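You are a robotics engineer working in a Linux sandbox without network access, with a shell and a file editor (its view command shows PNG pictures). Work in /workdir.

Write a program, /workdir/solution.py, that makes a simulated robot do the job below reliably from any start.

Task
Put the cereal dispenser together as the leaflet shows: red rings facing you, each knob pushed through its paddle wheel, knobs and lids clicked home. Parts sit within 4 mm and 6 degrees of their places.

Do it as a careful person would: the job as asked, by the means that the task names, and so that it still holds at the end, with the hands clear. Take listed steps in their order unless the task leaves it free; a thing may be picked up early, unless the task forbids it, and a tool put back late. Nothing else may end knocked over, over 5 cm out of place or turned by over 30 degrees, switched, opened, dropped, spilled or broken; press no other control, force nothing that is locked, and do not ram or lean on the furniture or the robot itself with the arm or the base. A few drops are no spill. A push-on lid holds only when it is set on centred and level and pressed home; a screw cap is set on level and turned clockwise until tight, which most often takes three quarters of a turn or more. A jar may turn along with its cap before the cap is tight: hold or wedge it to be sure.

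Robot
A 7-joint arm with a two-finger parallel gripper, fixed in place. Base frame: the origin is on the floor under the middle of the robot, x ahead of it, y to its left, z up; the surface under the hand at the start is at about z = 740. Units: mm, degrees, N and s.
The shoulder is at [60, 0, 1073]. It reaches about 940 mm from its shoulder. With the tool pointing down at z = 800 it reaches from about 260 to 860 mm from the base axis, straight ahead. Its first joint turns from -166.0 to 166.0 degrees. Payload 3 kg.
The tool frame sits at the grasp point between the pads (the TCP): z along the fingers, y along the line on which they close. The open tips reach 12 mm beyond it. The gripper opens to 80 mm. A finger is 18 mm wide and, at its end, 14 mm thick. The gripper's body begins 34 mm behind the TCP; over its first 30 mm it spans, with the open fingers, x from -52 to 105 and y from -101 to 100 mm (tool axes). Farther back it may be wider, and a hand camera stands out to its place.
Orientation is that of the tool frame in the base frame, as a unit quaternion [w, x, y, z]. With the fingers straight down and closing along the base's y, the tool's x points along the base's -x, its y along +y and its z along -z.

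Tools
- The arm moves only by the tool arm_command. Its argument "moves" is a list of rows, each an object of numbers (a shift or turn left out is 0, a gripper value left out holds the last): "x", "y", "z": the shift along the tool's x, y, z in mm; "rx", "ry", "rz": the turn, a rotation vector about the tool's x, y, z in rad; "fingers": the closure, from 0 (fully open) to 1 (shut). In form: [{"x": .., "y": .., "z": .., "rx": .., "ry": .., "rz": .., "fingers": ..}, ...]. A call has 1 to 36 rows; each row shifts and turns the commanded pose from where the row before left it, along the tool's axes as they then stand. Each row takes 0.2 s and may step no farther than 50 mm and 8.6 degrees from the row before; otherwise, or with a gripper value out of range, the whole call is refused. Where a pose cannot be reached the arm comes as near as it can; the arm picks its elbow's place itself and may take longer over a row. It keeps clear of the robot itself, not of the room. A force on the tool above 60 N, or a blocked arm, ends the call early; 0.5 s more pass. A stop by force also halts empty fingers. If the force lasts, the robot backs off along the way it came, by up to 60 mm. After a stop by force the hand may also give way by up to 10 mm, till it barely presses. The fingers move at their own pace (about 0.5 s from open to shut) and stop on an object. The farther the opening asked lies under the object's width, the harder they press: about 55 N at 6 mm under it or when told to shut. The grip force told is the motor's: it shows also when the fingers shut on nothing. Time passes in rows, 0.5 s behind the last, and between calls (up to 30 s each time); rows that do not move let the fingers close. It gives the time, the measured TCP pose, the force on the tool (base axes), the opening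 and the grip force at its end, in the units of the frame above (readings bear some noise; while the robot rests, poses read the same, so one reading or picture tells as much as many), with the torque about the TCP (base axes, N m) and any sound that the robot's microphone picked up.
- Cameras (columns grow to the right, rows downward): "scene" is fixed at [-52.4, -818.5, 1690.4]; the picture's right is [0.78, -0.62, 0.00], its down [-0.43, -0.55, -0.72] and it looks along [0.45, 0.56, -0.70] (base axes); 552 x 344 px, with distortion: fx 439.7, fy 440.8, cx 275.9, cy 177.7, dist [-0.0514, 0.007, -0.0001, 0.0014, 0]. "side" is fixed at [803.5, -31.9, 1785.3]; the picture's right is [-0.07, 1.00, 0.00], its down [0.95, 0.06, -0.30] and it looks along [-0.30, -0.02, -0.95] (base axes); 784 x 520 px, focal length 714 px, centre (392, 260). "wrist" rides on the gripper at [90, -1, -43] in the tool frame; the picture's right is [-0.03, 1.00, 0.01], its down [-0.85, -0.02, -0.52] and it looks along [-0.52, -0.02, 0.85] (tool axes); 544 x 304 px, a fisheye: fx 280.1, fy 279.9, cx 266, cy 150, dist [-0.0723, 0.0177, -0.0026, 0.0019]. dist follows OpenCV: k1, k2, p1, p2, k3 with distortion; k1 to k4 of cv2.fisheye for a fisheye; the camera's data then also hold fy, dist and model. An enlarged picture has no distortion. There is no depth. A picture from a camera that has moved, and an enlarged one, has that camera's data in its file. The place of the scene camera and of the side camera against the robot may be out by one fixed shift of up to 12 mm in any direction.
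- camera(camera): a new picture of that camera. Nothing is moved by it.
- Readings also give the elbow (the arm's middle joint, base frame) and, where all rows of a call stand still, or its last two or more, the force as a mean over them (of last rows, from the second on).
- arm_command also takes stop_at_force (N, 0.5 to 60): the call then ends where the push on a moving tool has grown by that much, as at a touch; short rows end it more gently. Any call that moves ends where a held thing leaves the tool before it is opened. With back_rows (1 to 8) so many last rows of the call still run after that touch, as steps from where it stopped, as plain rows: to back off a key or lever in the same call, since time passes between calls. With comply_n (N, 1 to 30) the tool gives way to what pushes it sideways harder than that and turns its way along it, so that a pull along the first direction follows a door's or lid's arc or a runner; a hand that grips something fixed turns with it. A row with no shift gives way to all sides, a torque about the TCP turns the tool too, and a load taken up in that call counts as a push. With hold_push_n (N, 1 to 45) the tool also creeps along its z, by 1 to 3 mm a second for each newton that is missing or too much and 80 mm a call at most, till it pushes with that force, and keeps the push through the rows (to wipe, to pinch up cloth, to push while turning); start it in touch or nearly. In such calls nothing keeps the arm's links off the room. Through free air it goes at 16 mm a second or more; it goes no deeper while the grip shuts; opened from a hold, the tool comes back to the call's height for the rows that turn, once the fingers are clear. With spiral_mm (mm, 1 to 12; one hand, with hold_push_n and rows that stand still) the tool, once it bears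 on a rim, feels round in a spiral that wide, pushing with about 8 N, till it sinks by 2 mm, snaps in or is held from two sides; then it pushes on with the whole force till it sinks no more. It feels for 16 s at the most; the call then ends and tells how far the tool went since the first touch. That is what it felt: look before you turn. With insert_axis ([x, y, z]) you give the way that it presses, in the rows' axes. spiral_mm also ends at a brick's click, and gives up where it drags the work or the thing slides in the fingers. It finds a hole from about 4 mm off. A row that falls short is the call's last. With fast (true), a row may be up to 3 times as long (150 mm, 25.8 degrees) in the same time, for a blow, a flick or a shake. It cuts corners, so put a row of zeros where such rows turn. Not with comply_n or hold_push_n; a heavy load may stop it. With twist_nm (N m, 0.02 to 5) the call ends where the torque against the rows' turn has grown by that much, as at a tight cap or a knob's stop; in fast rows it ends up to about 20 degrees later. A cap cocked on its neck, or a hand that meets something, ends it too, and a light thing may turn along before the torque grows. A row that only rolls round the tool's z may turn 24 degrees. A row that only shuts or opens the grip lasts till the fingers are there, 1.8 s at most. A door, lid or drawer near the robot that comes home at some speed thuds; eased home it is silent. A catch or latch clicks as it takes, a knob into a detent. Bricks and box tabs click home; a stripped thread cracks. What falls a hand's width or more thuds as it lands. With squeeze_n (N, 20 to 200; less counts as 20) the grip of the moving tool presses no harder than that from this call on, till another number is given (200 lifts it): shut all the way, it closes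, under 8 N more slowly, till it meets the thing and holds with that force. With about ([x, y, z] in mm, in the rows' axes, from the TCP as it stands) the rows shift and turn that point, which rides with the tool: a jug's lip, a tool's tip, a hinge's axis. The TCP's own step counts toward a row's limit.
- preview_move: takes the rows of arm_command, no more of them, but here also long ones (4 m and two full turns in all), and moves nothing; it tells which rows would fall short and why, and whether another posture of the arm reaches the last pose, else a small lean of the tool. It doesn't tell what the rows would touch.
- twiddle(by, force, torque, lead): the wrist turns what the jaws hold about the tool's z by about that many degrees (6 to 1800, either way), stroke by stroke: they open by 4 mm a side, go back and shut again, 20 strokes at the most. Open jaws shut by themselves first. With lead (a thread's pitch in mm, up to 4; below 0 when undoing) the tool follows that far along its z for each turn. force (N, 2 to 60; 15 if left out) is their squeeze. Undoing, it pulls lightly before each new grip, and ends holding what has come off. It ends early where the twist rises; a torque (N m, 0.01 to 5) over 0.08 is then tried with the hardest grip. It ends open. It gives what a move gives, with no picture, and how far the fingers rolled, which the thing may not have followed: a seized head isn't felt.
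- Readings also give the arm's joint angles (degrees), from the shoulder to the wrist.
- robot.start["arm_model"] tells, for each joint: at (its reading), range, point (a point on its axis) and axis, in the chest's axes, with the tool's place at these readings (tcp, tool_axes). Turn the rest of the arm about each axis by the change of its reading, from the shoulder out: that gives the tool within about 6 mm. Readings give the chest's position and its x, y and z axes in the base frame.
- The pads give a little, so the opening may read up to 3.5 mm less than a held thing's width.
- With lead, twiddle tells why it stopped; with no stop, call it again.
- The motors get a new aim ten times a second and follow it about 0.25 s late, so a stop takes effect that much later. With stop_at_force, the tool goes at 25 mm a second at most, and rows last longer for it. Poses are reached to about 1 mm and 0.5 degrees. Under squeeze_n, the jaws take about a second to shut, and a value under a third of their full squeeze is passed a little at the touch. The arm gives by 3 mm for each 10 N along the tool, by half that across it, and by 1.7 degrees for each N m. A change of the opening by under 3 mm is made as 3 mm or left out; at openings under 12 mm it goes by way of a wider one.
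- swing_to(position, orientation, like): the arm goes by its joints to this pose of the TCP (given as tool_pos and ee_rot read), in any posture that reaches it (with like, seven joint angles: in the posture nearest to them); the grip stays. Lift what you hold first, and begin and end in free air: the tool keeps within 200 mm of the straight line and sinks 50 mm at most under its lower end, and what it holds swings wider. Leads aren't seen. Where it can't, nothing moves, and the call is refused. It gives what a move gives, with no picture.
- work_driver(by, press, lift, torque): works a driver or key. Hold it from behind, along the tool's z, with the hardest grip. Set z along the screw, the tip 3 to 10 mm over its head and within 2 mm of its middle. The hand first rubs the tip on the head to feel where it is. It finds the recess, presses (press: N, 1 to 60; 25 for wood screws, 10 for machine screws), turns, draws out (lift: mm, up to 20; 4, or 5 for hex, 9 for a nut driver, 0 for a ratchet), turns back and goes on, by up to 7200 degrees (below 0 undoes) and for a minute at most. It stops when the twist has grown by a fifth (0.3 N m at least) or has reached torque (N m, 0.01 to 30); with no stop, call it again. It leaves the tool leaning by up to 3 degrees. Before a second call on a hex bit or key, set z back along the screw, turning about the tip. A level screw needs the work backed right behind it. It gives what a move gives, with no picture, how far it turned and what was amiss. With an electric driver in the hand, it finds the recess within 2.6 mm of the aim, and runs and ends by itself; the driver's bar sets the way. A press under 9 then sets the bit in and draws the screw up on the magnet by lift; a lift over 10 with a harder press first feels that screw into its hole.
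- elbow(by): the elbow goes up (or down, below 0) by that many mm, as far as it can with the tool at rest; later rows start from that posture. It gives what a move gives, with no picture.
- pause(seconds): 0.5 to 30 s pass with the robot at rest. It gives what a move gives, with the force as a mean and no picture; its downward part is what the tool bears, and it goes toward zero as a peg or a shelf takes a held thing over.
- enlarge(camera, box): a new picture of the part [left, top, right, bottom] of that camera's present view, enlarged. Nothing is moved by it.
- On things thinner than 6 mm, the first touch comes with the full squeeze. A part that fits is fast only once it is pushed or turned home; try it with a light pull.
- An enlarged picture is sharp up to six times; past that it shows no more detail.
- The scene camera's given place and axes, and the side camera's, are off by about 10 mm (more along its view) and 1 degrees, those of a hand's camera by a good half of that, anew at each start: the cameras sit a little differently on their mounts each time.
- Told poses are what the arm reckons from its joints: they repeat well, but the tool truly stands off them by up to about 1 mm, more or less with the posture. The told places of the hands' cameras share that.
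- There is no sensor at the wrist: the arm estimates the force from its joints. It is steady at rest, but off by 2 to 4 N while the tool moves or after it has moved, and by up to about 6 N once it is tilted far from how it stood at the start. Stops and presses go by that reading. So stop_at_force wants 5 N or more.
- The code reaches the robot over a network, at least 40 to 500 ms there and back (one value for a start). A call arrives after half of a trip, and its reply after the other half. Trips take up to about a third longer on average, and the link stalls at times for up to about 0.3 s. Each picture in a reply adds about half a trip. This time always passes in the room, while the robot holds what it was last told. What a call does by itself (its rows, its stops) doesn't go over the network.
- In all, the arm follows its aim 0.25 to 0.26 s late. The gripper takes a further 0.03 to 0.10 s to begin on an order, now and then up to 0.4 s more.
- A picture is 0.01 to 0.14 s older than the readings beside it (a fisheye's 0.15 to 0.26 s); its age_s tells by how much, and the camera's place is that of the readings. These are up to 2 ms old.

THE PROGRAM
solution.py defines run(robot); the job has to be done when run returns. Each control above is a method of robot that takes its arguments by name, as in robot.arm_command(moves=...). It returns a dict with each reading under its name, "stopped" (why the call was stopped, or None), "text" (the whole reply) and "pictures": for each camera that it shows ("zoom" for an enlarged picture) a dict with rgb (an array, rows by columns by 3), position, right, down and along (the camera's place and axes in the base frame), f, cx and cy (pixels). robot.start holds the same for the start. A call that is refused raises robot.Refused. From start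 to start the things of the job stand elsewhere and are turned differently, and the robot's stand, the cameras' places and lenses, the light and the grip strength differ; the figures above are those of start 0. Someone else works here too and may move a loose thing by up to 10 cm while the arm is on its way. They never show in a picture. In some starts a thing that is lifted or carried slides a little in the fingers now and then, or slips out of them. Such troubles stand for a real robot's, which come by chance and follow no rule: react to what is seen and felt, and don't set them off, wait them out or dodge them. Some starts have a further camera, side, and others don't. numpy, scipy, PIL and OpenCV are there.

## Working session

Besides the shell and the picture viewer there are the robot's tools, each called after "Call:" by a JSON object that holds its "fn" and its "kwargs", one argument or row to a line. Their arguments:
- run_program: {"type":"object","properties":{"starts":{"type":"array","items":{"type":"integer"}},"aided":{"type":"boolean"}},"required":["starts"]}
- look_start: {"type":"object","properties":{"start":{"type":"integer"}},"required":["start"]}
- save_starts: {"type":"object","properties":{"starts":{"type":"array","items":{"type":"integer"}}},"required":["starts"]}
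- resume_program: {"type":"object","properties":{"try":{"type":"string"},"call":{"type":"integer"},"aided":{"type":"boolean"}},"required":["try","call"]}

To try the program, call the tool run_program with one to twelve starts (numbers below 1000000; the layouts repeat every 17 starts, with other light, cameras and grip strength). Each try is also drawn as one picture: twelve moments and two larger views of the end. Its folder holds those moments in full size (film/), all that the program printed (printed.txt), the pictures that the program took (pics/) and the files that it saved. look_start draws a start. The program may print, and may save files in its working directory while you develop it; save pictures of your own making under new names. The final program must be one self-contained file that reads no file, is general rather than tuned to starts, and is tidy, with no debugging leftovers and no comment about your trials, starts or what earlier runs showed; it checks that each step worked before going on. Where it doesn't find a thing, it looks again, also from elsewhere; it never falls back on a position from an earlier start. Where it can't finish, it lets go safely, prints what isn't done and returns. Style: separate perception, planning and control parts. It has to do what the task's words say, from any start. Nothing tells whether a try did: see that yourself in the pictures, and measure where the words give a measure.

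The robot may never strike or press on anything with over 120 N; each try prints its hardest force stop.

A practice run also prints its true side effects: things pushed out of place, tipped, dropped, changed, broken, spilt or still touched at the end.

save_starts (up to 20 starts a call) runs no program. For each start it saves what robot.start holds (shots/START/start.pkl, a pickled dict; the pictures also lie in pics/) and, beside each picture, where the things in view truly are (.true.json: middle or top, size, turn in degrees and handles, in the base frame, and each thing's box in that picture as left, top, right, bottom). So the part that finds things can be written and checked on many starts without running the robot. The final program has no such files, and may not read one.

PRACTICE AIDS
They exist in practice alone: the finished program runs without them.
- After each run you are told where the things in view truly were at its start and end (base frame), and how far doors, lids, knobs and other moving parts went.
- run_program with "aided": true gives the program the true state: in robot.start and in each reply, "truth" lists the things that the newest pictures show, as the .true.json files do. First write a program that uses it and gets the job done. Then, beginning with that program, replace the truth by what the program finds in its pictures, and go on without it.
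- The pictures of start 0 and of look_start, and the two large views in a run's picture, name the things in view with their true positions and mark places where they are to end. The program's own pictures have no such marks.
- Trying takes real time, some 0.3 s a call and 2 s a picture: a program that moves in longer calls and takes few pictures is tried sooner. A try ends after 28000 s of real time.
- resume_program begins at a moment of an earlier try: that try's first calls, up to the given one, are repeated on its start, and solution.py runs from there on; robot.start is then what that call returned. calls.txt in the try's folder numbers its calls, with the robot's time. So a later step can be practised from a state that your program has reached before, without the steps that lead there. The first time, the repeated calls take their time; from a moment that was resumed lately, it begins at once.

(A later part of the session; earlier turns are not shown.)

View /workdir/v/m.png

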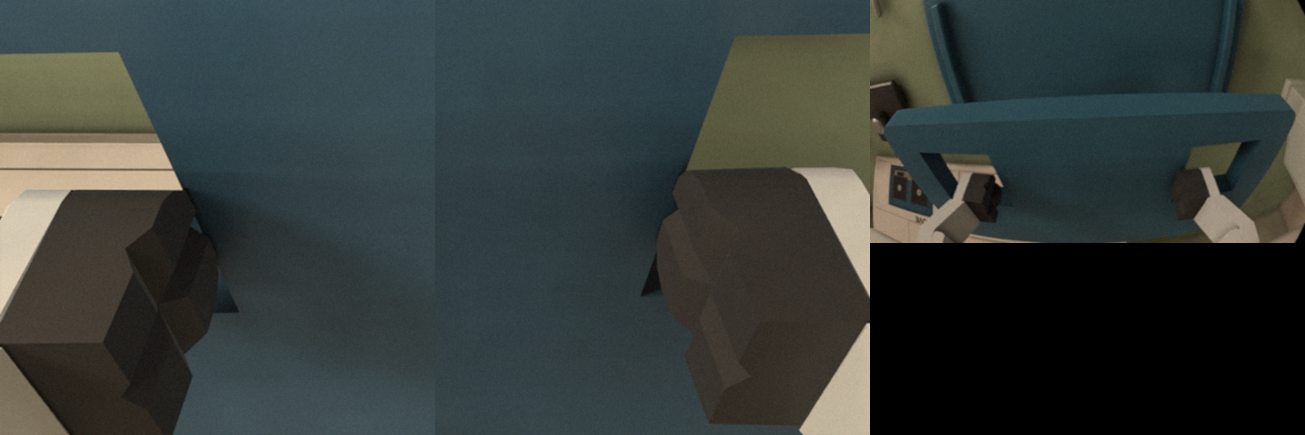

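```bash
cd /workdir && cat build.sh && wc -l src/* && cat src/a_geometry.py src/b_shape.py src/c_parts.py
```

```text
#!/bin/sh
cd /workdir
if [ "$1" = final ]; then cat src/*.py > solution.py; else cat src/*.py dev/tail.py $1 > solution.py; fi
python -c "import solution" && wc -l solution.py
   91 src/a_geometry.py
  101 src/b_shape.py
  197 src/c_parts.py
   77 src/d_picture.py
   82 src/e_fit.py
   69 src/f_search.py
  158 src/g_vision.py
   69 src/h_kinematics.py
  185 src/i_planner.py
   74 src/k_arm.py
  142 src/l_handler.py
  204 src/m_job.py
 1449 total
"""Puts the cereal dispenser together: stand, tray, chutes, paddle wheels, knobs, hoppers, lids.

The file has five parts: geometry and part models, perception, planning, control, and the job itself.
Units are mm, degrees and N. A pose is a 4 x 4 matrix in the base frame unless its name says otherwise.
"""
from dataclasses import dataclass, replace
from functools import partial
from itertools import product
from operator import itemgetter

import cv2
import numpy as np
from numpy.linalg import inv, norm
from scipy.optimize import least_squares
from scipy.spatial import ConvexHull
from scipy.spatial.transform import Rotation

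# ======================================================================================================
# Geometry
# ======================================================================================================

UP = np.array([0.0, 0.0, 1.0])


def pose(position=(0, 0, 0), axes=None):
    matrix = np.eye(4)
    matrix[:3, 3] = position
    if axes is not None:
        matrix[:3, :3] = axes
    return matrix


def shift(x=0.0, y=0.0, z=0.0):
    return pose((x, y, z))


def turn(axis, degrees):
    return pose(axes=Rotation.from_euler(axis, degrees, degrees=True).as_matrix())


def nudge(step):
    """The pose that shifts by step[:3] and turns by the rotation vector step[3:]."""
    return pose(step[:3], cv2.Rodrigues(np.radians(np.asarray(step[3:6], float)))[0])


def step_between(start, end):
    """The shift and rotation vector, in the axes of start, that lead to end."""
    change = inv(start) @ end
    return np.r_[change[:3, 3], Rotation.from_matrix(change[:3, :3]).as_rotvec(degrees=True)]


def gap(one, other):
    """Distance and angle between two poses."""
    step = step_between(one, other)
    return norm(step[:3]), norm(step[3:])


def carry(matrix, points):
    return np.asarray(points, float) @ matrix[:3, :3].T + matrix[:3, 3]


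def unit(vectors):
    return vectors / np.maximum(norm(vectors, axis=-1, keepdims=True), 1e-12)


def wrap(degrees, period=360.0):
    return (degrees + period / 2) % period - period / 2


def bearing(vector):
    return np.degrees(np.arctan2(vector[1], vector[0]))


def heading(matrix):
    return bearing(matrix[:3, 0])


def lean(matrix):
    return np.degrees(np.arccos(np.clip(matrix[2, 2], -1, 1)))


def upright(position, yaw):
    return pose(position) @ turn("z", yaw)


def lattice(low, high, spacing):
    """Points on the faces of a box."""
    points = np.array(list(product(*(np.linspace(a, b, 2 + int((b - a) / spacing)) for a, b in zip(low, high)))))
    return points[np.any((points == low) | (points == high), axis=1)]


class Shape:
    """A body of flat faces, which tells where a camera sees its outline, creases and marks."""

    def __init__(self):
        self.triangles = np.zeros((0, 3, 3))
        self.edges = np.zeros((0, 4, 3))  # start, end and the normals of the two faces that meet there
        self.sharp = np.zeros(0, bool)

    def loft(self, rings, place=np.eye(4), creases=True):
        """Adds the closed skin over rings of points that run anticlockwise, from the outside's bottom up."""
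        rings = carry(place, np.array(rings))
        caps = [np.broadcast_to(ring.mean(0), ring.shape) for ring in (rings[0], rings[-1])]
        here = np.concatenate([[caps[0]], rings, [caps[1]]])
        ahead = np.roll(here, -1, axis=1)
        normals = unit(np.cross(ahead[1:] - here[:-1], here[1:] - ahead[:-1]))
        for corners in ((here[:-1], ahead[:-1], ahead[1:]), (here[:-1], ahead[1:], here[1:])):
            faces = np.stack(corners, 2).reshape(-1, 3, 3)
            area = norm(np.cross(faces[:, 1] - faces[:, 0], faces[:, 2] - faces[:, 0]), axis=1)
            self.triangles = np.concatenate([self.triangles, faces[area > 1e-6]])
        for sides in ((here[1:-1], ahead[1:-1], normals[:-1], normals[1:]),
                      (here[1:-2], here[2:-1], normals[1:-1], np.roll(normals, 1, axis=1)[1:-1])):
            edges = np.stack(sides, 2).reshape(-1, 4, 3)
            flatness = np.sum(edges[:, 2] * edges[:, 3], 1)
            bent = flatness < 0.9999
            self._add(edges[bent], (flatness[bent] < 0.6) & creases)
        return self

    def mark(self, ring, place=np.eye(4)):
        """Adds a closed line drawn on a face; it shows from the side on which it runs anticlockwise."""
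        ring = carry(place, ring)
        ahead = np.roll(ring, -1, axis=0)
        normal = np.broadcast_to(unit(np.cross(ring, ahead).sum(0)), ring.shape)
        self._add(np.stack([ring, ahead, normal, normal], 1), np.ones(len(ring), bool))
        return self

    def without_edges(self):
        """Makes what is there so far only hide things."""
        self.edges, self.sharp = self.edges[:0], self.sharp[:0]
        return self

    def _add(self, edges, sharp):
        self.edges = np.concatenate([self.edges, edges])
        self.sharp = np.concatenate([self.sharp, sharp])

    def outline(self, eye, spacing):
        """Evenly spaced points on the edges that the eye sees, and the edges' directions there."""
        facing = np.einsum("ij,ikj->ik", eye - self.edges[:, 0], self.edges[:, 2:]) > 0
        shown = self.edges[(facing[:, 0] != facing[:, 1]) | self.sharp & facing.any(1)]
        spans = shown[:, 1] - shown[:, 0]
        ends = np.cumsum(norm(spans, axis=1))
        spots = np.arange(spacing / 2, ends[-1] if len(ends) else 0, spacing)
        which = np.searchsorted(ends, spots)
        directions = unit(spans[which])
        points = shown[which, 1] - (ends[which] - spots)[:, None] * directions
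        seen = ~self.hides(eye, points)
        return points[seen], directions[seen]

    def hides(self, eye, points):
        """Which of the points lie behind the body."""
        faces = self.triangles - eye
        faces = faces[np.linalg.det(faces) < -1e-6]
        if not len(faces) or not len(points):
            return np.zeros(len(points), bool)
        shares = (inv(faces.transpose(0, 2, 1)).reshape(-1, 3) @ (points - eye).T).reshape(len(faces), 3, -1)
        return ((shares.min(1) > -1e-9) & (shares.sum(1) > 1.002)).any(0)


def oblong(half_x, half_y, z, corner=0.0):
    """A level rectangle, with round corners if a radius is given."""
    signs = np.array([(1, 1), (-1, 1), (-1, -1), (1, -1)])
    angles = np.radians(90 * np.arange(4)[:, None] + (np.linspace(0, 90, 4) if corner else [0]))
    arcs = corner * np.stack([np.cos(angles), np.sin(angles)], -1)
    points = (signs[:, None] * (half_x - corner, half_y - corner) + arcs).reshape(-1, 2)
    return np.c_[points, np.full(len(points), z)]


def circle(radius, z, sides=32):
    angles = np.arange(sides) * 2 * np.pi / sides
    return np.c_[radius * np.cos(angles), radius * np.sin(angles), np.full(sides, z)]


def squares(*profile):
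    return [oblong(half, half, z) for half, z in profile]


def circles(*profile):
    return [circle(radius, z) for radius, z in profile]


def slab(half_x, half_y, bottom, top, corner=0.0):
    return [oblong(half_x, half_y, z, corner) for z in (bottom, top)]


def pillow(half_x, half_y, bottom, top, radius):
    """A box with all its edges rounded."""
    angles = np.radians([2, 30, 60, 90])
    lower = list(zip(radius * (1 - np.sin(angles)), radius * (1 - np.cos(angles))))
    profile = [(inset, bottom + rise) for inset, rise in lower] + [(inset, top - rise) for inset, rise in lower[::-1]]
    return [oblong(half_x - inset, half_y - inset, z, radius - inset) for inset, z in profile]


# ======================================================================================================
# The parts, at the kit's nominal size. In each part's frame z is up and x points to the dispenser's back.
# ======================================================================================================

ALONG_X = turn("y", 90)
RING = shift(-28, 0, 47) @ turn("y", -90)
BRIGHT, DARK, RED, BLUE = (0.33, 0.33, 0.33), (-0.33, -0.33, -0.33), (1, -1, 0), (-1, 0, 1)


def stand_shape():
    shape = Shape().loft(pillow(77.5, 125, 0, 16, 5.5)).loft(slab(50, 96, 103, 115, 8.3), shift(18.6))
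    shape.loft(slab(10, 44.5, 16, 103, 2.5), shift(56.5), creases=False)
    for side in (-1, 1):
        shape.loft(pillow(55, 4, 14, 25, 2), shift(-10.5, side * 105.5))
        shape.mark(oblong(18.45, 18.45, 115), shift(2.55, side * 56))
    return shape


def tray_shape():
    """Its walls mirror the table, so only the rim counts."""
    shape = Shape().loft(slab(55, 100, 0, 17.5, 4.5)).without_edges()
    return shape.mark(oblong(54.6, 99.6, 17.5, 4)).mark(oblong(52.8, 97.8, 17.5, 2))


def chute_shape():
    shape = Shape().loft(squares((28, 20), (28, 60))).mark(oblong(23.9, 23.9, 60))
    return shape.loft(squares((16, 0), (18, 2), (18, 20)), creases=False)


def wheel_shape():
    """Its paddles stand at any angle, so only the end discs count."""
    shape = Shape().loft(circles((21, -20), (21, 20)), ALONG_X).without_edges()
    for end in (ALONG_X, inv(ALONG_X)):
        shape.loft(circles((22.45, 20), (22.45, 23)), end).mark(circle(6.4, 23), end)
    return shape


def knob_shape():
    shaft = circles((6, 10.7), (6, 19.1), (3.95, 19.1), (3.95, 65.9), (1.9, 69.5))
    return Shape().loft(pillow(10.75, 20.75, -7.8, 7.8, 3.75)).loft(shaft, ALONG_X)


def hopper_shape():
    profile = squares((32.2, 0), (32.2, 7.5), (26.5, 7.5), (26.5, 38.5), (42.8, 58), (42.8, 135.4))
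    return Shape().loft(profile, creases=False)


def lid_shape():
    plate = [oblong(half, half, z, 2) for half, z in ((44, 8), (44, 11.8), (41.9, 14))]
    shape = Shape().loft(plate, creases=False).loft(squares((37, 0), (39.5, 2.5), (39.5, 8)), creases=False)
    return shape.loft(circles((11.2, 14), (11.2, 32), (10.6, 33.4), (9.2, 34)), creases=False)


def finger_shape():
    """The pad and the tip of the finger on the tool's +y side, with the gripping face at y = 0."""
    return Shape().loft(slab(8, 5, -5.8, 9.5), shift(-0.2, 4.9))


def finger_places(opening):
    return [turn("z", yaw) @ shift(y=opening / 2) for yaw in (0, 180)]


@dataclass(eq=False)
class Kind:
    name: str
    count: int
    shape: Shape
    boxes: list  # lowest and highest corner of each box that the part fills
    symmetry: int  # its shape is the same after this turn about z
    resting: float  # the height of its origin over the table before it is used
    tint: tuple  # weights of red, green and blue in which it stands out from the table; None for a mirror
    plan_height: float  # the height over the table at which it shows its plan
    plan: list  # rectangles: middle along x, half sizes, and 1, or -1 for the opposite tint
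    clear: float = 0.45  # the least support of a fit that is believed
    host: "Kind" = None  # what it is fitted to
    seat: tuple = (0, 0, 0)  # its origin in the host's frame, on the left side

    def __post_init__(self):
        self.bulk = np.concatenate([lattice(low, high, 20) for low, high in self.boxes])


STAND = Kind("stand", 1, stand_shape(),
             [((-78, -125, 0), (78, 125, 16)), ((46, -45, 16), (67, 45, 103)), ((-32, -96, 103), (69, 96, 115)),
              ((-66, -110, 16), (45, -101, 25)), ((-66, 101, 16), (45, 110, 25))],
             symmetry=360, resting=0, tint=BLUE, plan_height=9, plan=[(0, 77, 124, 1)], clear=0.25)
TRAY = Kind("crumb tray", 1, tray_shape(), [((-55, -100, 0), (55, 100, 18))],
            symmetry=180, resting=0, tint=None, plan_height=16, plan=[(0, 54, 99, 1)], clear=0.25,
            host=STAND, seat=(-10, 0, 16))
CHUTE = Kind("chute", 2, chute_shape(), [((-28, -28, 20), (28, 28, 60)), ((-18, -18, 0), (18, 18, 20))],
             symmetry=90, resting=0, tint=BRIGHT, plan_height=60, plan=[(0, 28.5, 28.5, 1), (0, 23.5, 23.5, -1)],
             host=STAND, seat=(2.55, 56, 95))
WHEEL = Kind("paddle wheel", 2, wheel_shape(), [((-23, -22, -15), (23, 22, 15)), ((-23, -15, -22), (23, 15, 22))],
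             symmetry=180, resting=30, tint=RED, plan_height=33, plan=[(0, 24, 23, 1)],
             host=CHUTE, seat=(0, 0, 47))
KNOB = Kind("wing knob", 2, knob_shape(), [((-11, -21, -8), (11, 21, 8)), ((11, -5, -5), (70, 5, 5))],
            symmetry=360, resting=7.8, tint=DARK, plan_height=8, plan=[(0, 11.5, 21.5, 1), (41, 29, 4, -1)],
            host=CHUTE, seat=(-47.1, 0, 47))
HOPPER = Kind("hopper", 2, hopper_shape(), [((-43, -43, 45), (43, 43, 135)), ((-32, -32, 0), (32, 32, 45))],
              symmetry=90, resting=0, tint=BRIGHT, plan_height=135, plan=[(0, 43, 43, 1)],
              host=CHUTE, seat=(0, 0, 52.5))
LID = Kind("lid", 2, lid_shape(), [((-44, -44, 0), (44, 44, 14)), ((-11, -11, 14), (11, 11, 34))],
           symmetry=90, resting=0, tint=DARK, plan_height=10, plan=[(0, 44, 44, 1)],
           host=HOPPER, seat=(0, 0, 127.4))
KINDS = (STAND, TRAY, CHUTE, WHEEL, KNOB, HOPPER, LID)  # in the leaflet's order

FINGER = finger_shape()
FINGER_BULK = Shape().loft([oblong(half_x, half_y, z) + (0, y, 0) for half_x, half_y, y, z in
                            ((12, 12, 16, -40), (11, 11, 16, -22), (10, 8.5, 8, -6), (10, 8, 7.5, 11))])


@dataclass(eq=False)
class Part:
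    kind: Kind
    pose: np.ndarray
    side: int = None  # once it belongs to the dispenser: 1 on the left, -1 on the right, 0 in the middle


class Scene:
    """What is known of the work: the table's height, the kit's size and where its parts are."""

    def __init__(self):
        self.table = 740.0
        self.scale = 1.0
        self.parts = []
        self.wall = shift(y=2000)  # a frame on the table's left end, with y pointing into the wall there
        self.spread = np.zeros((1, 3))  # the lines that bound the robot and the kit as it was laid out
        self.vacated = []  # places on the table from which parts were taken
        self.held = None
        self.in_hand = None  # the held part's pose in the tool's frame

    def sized(self, matrix):
        return matrix @ np.diag([self.scale] * 3 + [1])

    def bulk(self, kind, place):
        return carry(self.sized(place), kind.bulk)

    def of_kind(self, kind, sides=(None, -1, 0, 1)):
        return [part for part in self.parts if part.kind is kind and part.side in sides]

    def middle(self, part):
        return self.bulk(part.kind, part.pose).mean(0)

    def top(self, part):
        return self.bulk(part.kind, part.pose)[:, 2].max()

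    def missing(self):
        return [kind for kind in KINDS if len(self.of_kind(kind)) < kind.count]

    def vacate(self, kind, place):
        if kind is not WHEEL:  # it leaves its rest behind
            self.vacated += [carry(place, (0, y, 0)) for y in ((-55, 0, 55) if kind is TRAY else (0,))]

    def host(self, kind, side):
        return self.of_kind(kind.host, (0, side))[0]

    def seat(self, kind, side):
        return self.host(kind, side).pose @ pose(self.scale * np.multiply(kind.seat, (1, side, 1)))

    def group(self, part):
        """The parts that move as one with it: the stand takes along what is fitted to it."""
        return [other for other in self.parts if other.side is not None] if part.kind is STAND else [part]

    def move(self, part, place):
        change = place @ inv(part.pose)
        for member in self.group(part):
            member.pose = change @ member.pose

    def wall_gap(self, points):
        return -carry(inv(self.wall), points)[..., 1]

    def note_spread(self):
        points = np.concatenate([circle(150, 0), *(self.bulk(part.kind, part.pose) for part in self.parts)])
        self.spread = ConvexHull(np.array([*points, *self.vacated])[:, :2]).equations

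    def overhang(self, points):
        """How far the points reach out beyond the kit, to where the leaflet and other things stand."""
        return (points[:, :2] @ self.spread[:, :2].T + self.spread[:, 2]).max()

    def in_the_way(self, part, camera):
        """The shapes that may hide the part from the camera, each with its pose in the camera's frame."""
        eye, middle = camera[:3, 3], self.middle(part)
        line = np.linspace(eye, middle, 12)
        reach = self.scale * np.ptp(part.kind.bulk, axis=0).max()
        return [(other.kind.shape, self.sized(inv(camera) @ other.pose)) for other in self.parts
                if other is not part and self.distance_to(other, line).min() < reach]

    def distance_to(self, part, points):
        local = carry(inv(part.pose), points)
        boxes = self.scale * np.array(part.kind.boxes)
        return np.min([norm(local - np.clip(local, low, high), axis=1) for low, high in boxes], axis=0)

    def distance(self, points, but=None):
        """Each point's distance from the nearest part."""
        distances = [self.distance_to(part, points) for part in self.parts if part is not but]
        return np.min([np.full(len(points), np.inf), *distances], axis=0)
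```

```bash
cd /workdir && cat src/d_picture.py src/e_fit.py src/f_search.py
```

```text
# ======================================================================================================
# Perception
# ======================================================================================================

class Picture:
    """A picture of the wrist camera. An enlarged one counts only as far as it lies within a whole one."""

    def __init__(self, data, whole=None):
        self.data = data
        self.rgb = np.asarray(data["rgb"], np.uint8)
        self.size = np.array(self.rgb.shape[1::-1])
        self.focal = data["f"]
        axes = Rotation.from_matrix(np.c_[data["right"], data["down"], data["along"]]).as_matrix()
        self.told = pose(data["position"], axes)
        self.whole = whole
        self.tool, self.fingers = None, []  # the tool's pose, and the fingers' in its frame
        self.free = np.zeros(self.rgb.shape[:2], np.uint8)
        self.free[3:-3, 3:-3] = 1
        self._tones = {}

    def project(self, points):
        """Column and row of points that are given in the camera's frame."""
        flat = points[..., :2] / np.maximum(points[..., 2:], 1.0)
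        if self.data.get("model") == "fisheye":
            radius = np.maximum(norm(flat, axis=-1, keepdims=True), 1e-9)
            angle = np.arctan(radius)
            flat = flat / radius * angle * np.polyval([*self.data["dist"][3::-1], 1], angle ** 2)
        return flat * (self.focal, self.data.get("fy", self.focal)) + (self.data["cx"] - 0.5, self.data["cy"] - 0.5)

    def shows(self, points):
        """Which of the points, given in the camera's frame, fall within the picture."""
        pixels = np.rint(np.clip(self.project(points), 0, self.size - 1)).astype(int)
        inside = (self.free[pixels[..., 1], pixels[..., 0]] > 0) & (points[..., 2] > 0.55 * norm(points, axis=-1))
        return inside if self.whole is None else inside & self.whole.shows(points)

    def box_about(self, points):
        """Left, top, right and bottom of a box round the points, short of the picture's stretched sides."""
        limits = self.size * [(0.15, 0), (0.85, 1)]
        pixels = np.clip(self.project(points), *limits)
        margin = 12 + 0.06 * np.ptp(pixels, axis=0).max()
        corners = np.clip([pixels.min(0) - margin, pixels.max(0) + margin], *limits)
        return corners.astype(int).ravel().tolist()

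    def cover(self, shape, place):
        """Leaves out the pixels of a shape at that pose in the camera's frame."""
        for corners in np.clip(self.project(carry(place, shape.triangles)), -2e4, 2e4).astype(np.int32):
            cv2.fillConvexPoly(self.free, corners, 0)
            cv2.polylines(self.free, [corners], True, 0, 5)

    def tones(self, pixels, blur):
        """Logarithmic colours at a grid of pixels, so that contrast does not depend on the light."""
        if blur not in self._tones:
            smooth = cv2.GaussianBlur(self.rgb.astype(np.float32), (0, 0), blur)
            self._tones[blur] = np.log(smooth + 25)
        return cv2.remap(self._tones[blur], pixels.astype(np.float32), None, cv2.INTER_LINEAR,
                         borderMode=cv2.BORDER_REPLICATE)

    def edges_across(self, pixels, normals, reach, stride, keep=6):
        """The clearest edges along each normal: their offsets in pixels and their clarity from 0 to 1."""
        count = max(int(np.ceil(reach / stride)), 4) + 2
        offsets = stride * np.arange(-count, count + 1.0)
        lines = pixels[:, None] + offsets[:, None] * normals[:, None]
        along = stride * normals[:, None, ::-1] * (1, -1)
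        strips = [self.tones(lines + side * along, 0.7 * stride) for side in (-3, -1.5, 0, 1.5, 3)]
        profile = np.mean(strips, axis=0)
        slope = norm(profile[:, 2:] - profile[:, :-2], axis=2)
        askew = norm(strips[3] - strips[1], axis=2)[:, 2:-2]
        before, middle, after = slope[:, :-2], slope[:, 1:-1], slope[:, 2:]
        faint = max(3.5 * np.percentile(slope, 35), 0.025)
        clarity = middle ** 2 / (middle ** 2 + faint ** 2 + 2 * askew ** 2)
        clarity *= (middle / (middle.max(1, keepdims=True) + 1e-9)) ** 0.3 * ((middle > before) & (middle >= after))
        between = 0.5 * (before - after) / np.minimum(before - 2 * middle + after, -1e-9)
        places = offsets[2:-2] + stride * np.clip(between, -0.5, 0.5)
        best = np.argsort(-clarity, axis=1)[:, :keep]
        return np.take_along_axis(places, best, 1), np.take_along_axis(clarity, best, 1)


@dataclass
class Sight:
    """A shape in a picture; place(values) gives its pose in the camera's frame for the values being fitted."""
    picture: Picture
    shape: Shape
    place: object
    blockers: list  # other shapes, each with its pose in the camera's frame

    def visible(self, place, spacing):
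        points, directions = self.shape.outline(inv(place)[:3, 3], spacing)
        seen = self.picture.shows(carry(place, points))
        for shape, its_place in self.blockers:
            back = inv(its_place)
            seen[seen] = ~shape.hides(back[:3, 3], carry(back @ place, points[seen]))
        return points[seen], directions[seen]

    def measure(self, values, spread, share):
        """Searches for edges across the outline, as far as that share of the spread can move it.

        Gives, in strides of the search: each point's motion per unit of spread, and its edges with their clarity.
        """
        place, project = self.place(values), self.picture.project
        corners = self.shape.triangles.reshape(-1, 3)
        pixel = norm(carry(place, corners.mean(0))) / self.picture.focal
        points, directions = self.visible(place, max(3 * pixel, np.ptp(corners, axis=0).max() / 70))
        if len(points) < 8:
            return None
        pixels = project(carry(place, points))
        normals = unit(project(carry(place, points + 0.1 * directions)) - pixels)[:, ::-1] * (1, -1)
        moved = [project(carry(self.place(values + step), points)) - pixels for step in np.diag(spread) / 100]
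        motion = 100 * np.einsum("kij,ij->ik", np.array(moved), normals)
        reach = 2.2 * share * np.percentile(norm(motion, axis=1), 80)
        stride = round(max(1.0, 0.22 / pixel, reach / 16), 1)
        offsets, clarity = self.picture.edges_across(pixels, normals, reach, stride)
        return motion / stride, offsets / stride, clarity


def agreement(offsets, clarity, predicted, width):
    return (clarity * np.exp(-0.5 * ((offsets - predicted[..., None]) / width) ** 2)).max(-1)


def settle(motion, offsets, clarity, step, so_far, widths):
    """Least squares that weighs each edge by how well it already agrees; values are in units of the spread."""
    for width in widths:
        misses = offsets - (motion @ step)[:, None]
        weights = clarity * np.exp(-0.5 * (misses / width) ** 2)
        weights /= (weights.sum(1, keepdims=True) + 0.15) * 6 * width ** 2
        stiffness = motion.T @ (motion * weights.sum(1)[:, None]) + np.eye(len(step))
        step = step + np.linalg.solve(stiffness, motion.T @ (weights * misses).sum(1) - so_far - step)
    return step


def likely_steps(motion, offsets, clarity, share):
    """Out of many trial steps, the few that put most of the outline on edges."""
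    thin = slice(None, None, max(1, len(motion) // 250))
    motion, offsets, clarity = motion[thin], offsets[thin], clarity[thin]
    trials = share * np.random.default_rng(0).standard_normal((3000, motion.shape[1]))
    table = agreement(offsets, clarity, np.arange(-25.0, 26)[:, None], 1.8)
    cells = np.clip(np.rint(trials @ motion.T).astype(int) + 25, 0, 50)
    return trials[np.argsort(-np.take_along_axis(table, cells, 0).mean(1))[:8]]


def fit(sights, spread):
    """The values, each expected within its spread of zero, that lay the shapes on the pictures' edges.

    With them comes their support: the mean clarity of the edges under the fitted outline.
    """
    spread = np.asarray(spread, float)
    so_far = np.zeros(len(spread))
    for share in (1.0, 0.3, 0.08, 0.0):
        measured = [found for sight in sights if (found := sight.measure(so_far * spread, spread, share))]
        if not measured:
            return 0 * spread, 0.0
        motion, offsets, clarity = map(np.concatenate, zip(*measured))
        starts = [0 * spread, *(likely_steps(motion, offsets, clarity, share) if share > 0.1 else [])]
        steps = [settle(motion, offsets, clarity, start, so_far, (2.2, 1.8, 1.5, 1.2, 1, 1, 1)) for start in starts]
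        supports = [agreement(offsets, clarity, motion @ step, 1.2).mean() for step in steps]
        best = np.argmax([support - 0.002 * norm(so_far + step) ** 2 for support, step in zip(supports, steps)])
        so_far = so_far + steps[best]
    return so_far * spread, supports[best]


CELL = 3.0  # the size of a pixel in a plan of the table


def slopes_of(image, signed):
    """An image's slopes as complex numbers; unsigned ones have their angle doubled, so that opposites agree."""
    slopes = (cv2.Sobel(image, -1, 1, 0) + 1j * cv2.Sobel(image, -1, 0, 1)) / 8
    return slopes if signed else slopes ** 2 / (np.abs(slopes) + 1e-9)


def channels(numbers):
    return np.dstack([numbers.real, numbers.imag]).astype(np.float32)


def plan_edges(views, kind, grid):
    """The directions of the edges in the kind's tint that the views agree on, over a level grid of points."""
    total, weights = 0, 1e-9
    for picture, camera in views:
        points = carry(inv(camera), grid)
        slopes = slopes_of(picture.tones(picture.project(points), 0.7) @ (kind.tint or BRIGHT), kind.tint)
        steepness = np.abs(unit(grid - camera[:3, 3])[..., 2])
        weight = cv2.erode(picture.shows(points).astype(np.uint8), np.ones((3, 3))) * steepness ** 6
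        total = total + weight * slopes / np.hypot(np.abs(slopes), 0.04)
        weights = weights + weight
    return channels(total / weights)


def plan_template(kind, scale, yaw):
    """The directions of the edges in the kind's plan."""
    half = int(scale * max(np.hypot(middle + x, y) for middle, x, y, _ in kind.plan) / CELL) + 4
    image = np.zeros((2 * half + 1,) * 2)
    for middle, half_x, half_y, sign in kind.plan:
        corners = carry(turn("z", yaw) @ shift(middle), oblong(half_x, half_y, 0))[:, :2] * scale / CELL + half
        image += sign * cv2.fillConvexPoly(np.zeros_like(image), np.rint(corners * 16).astype(np.int32), 1, shift=4)
    slopes = slopes_of(cv2.GaussianBlur(image, (0, 0), 0.6 + half / 40), kind.tint)
    return channels(slopes / np.abs(slopes).sum())


def plan_matches(views, kind, scene, count):
    """The poses on the table at which the kind's plan matches the views best, each with its score."""
    xs, ys = np.arange(120, 1080, CELL), np.arange(-660, 840, CELL)
    grid = np.stack(np.meshgrid(xs, ys, scene.table + scene.scale * kind.plan_height), -1)[:, :, 0]
    edges = plan_edges(views, kind, grid)
    yaws = np.arange(0, kind.symmetry, 6.0)
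    scores = np.array([sum(cv2.filter2D(edges[..., axis], -1, template[..., axis], borderType=cv2.BORDER_CONSTANT)
                           for axis in (0, 1)) for template in (plan_template(kind, scene.scale, yaw) for yaw in yaws)])
    best, matches = scores.max(0), []
    for _ in range(count):
        row, column = np.unravel_index(best.argmax(), best.shape)
        position = xs[column], ys[row], scene.table + scene.scale * kind.resting
        matches.append((best[row, column], upright(position, yaws[scores[:, row, column].argmax()])))
        cv2.circle(best, (int(column), int(row)), 7, -1, -1)
    return matches


def table_end(views, middle):
    """A frame on the table's left end, with y pointing off the table: the clearest long line left of the middle."""
    offsets, rated = np.arange(330, 900, CELL), []
    for yaw in np.arange(-30, 30.1, 0.75):
        grid = carry(upright(middle, yaw), np.stack(np.meshgrid(np.linspace(-260, 200, 40), offsets, 0), -1)[:, :, 0])
        scores = 0
        for picture, camera in views:
            points = carry(inv(camera), grid)
            tones, shown = picture.tones(picture.project(points), 0.7), picture.shows(points)
            steps = (tones[4:] - tones[:-4]) * (shown[4:] & shown[:-4])[..., None]
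            scores = scores + norm(np.median(steps, axis=1), axis=1)
        rated.append((scores.max(), upright(middle, yaw) @ shift(y=offsets[2 + scores.argmax()])))
    return max(rated, key=itemgetter(0))[1]
```

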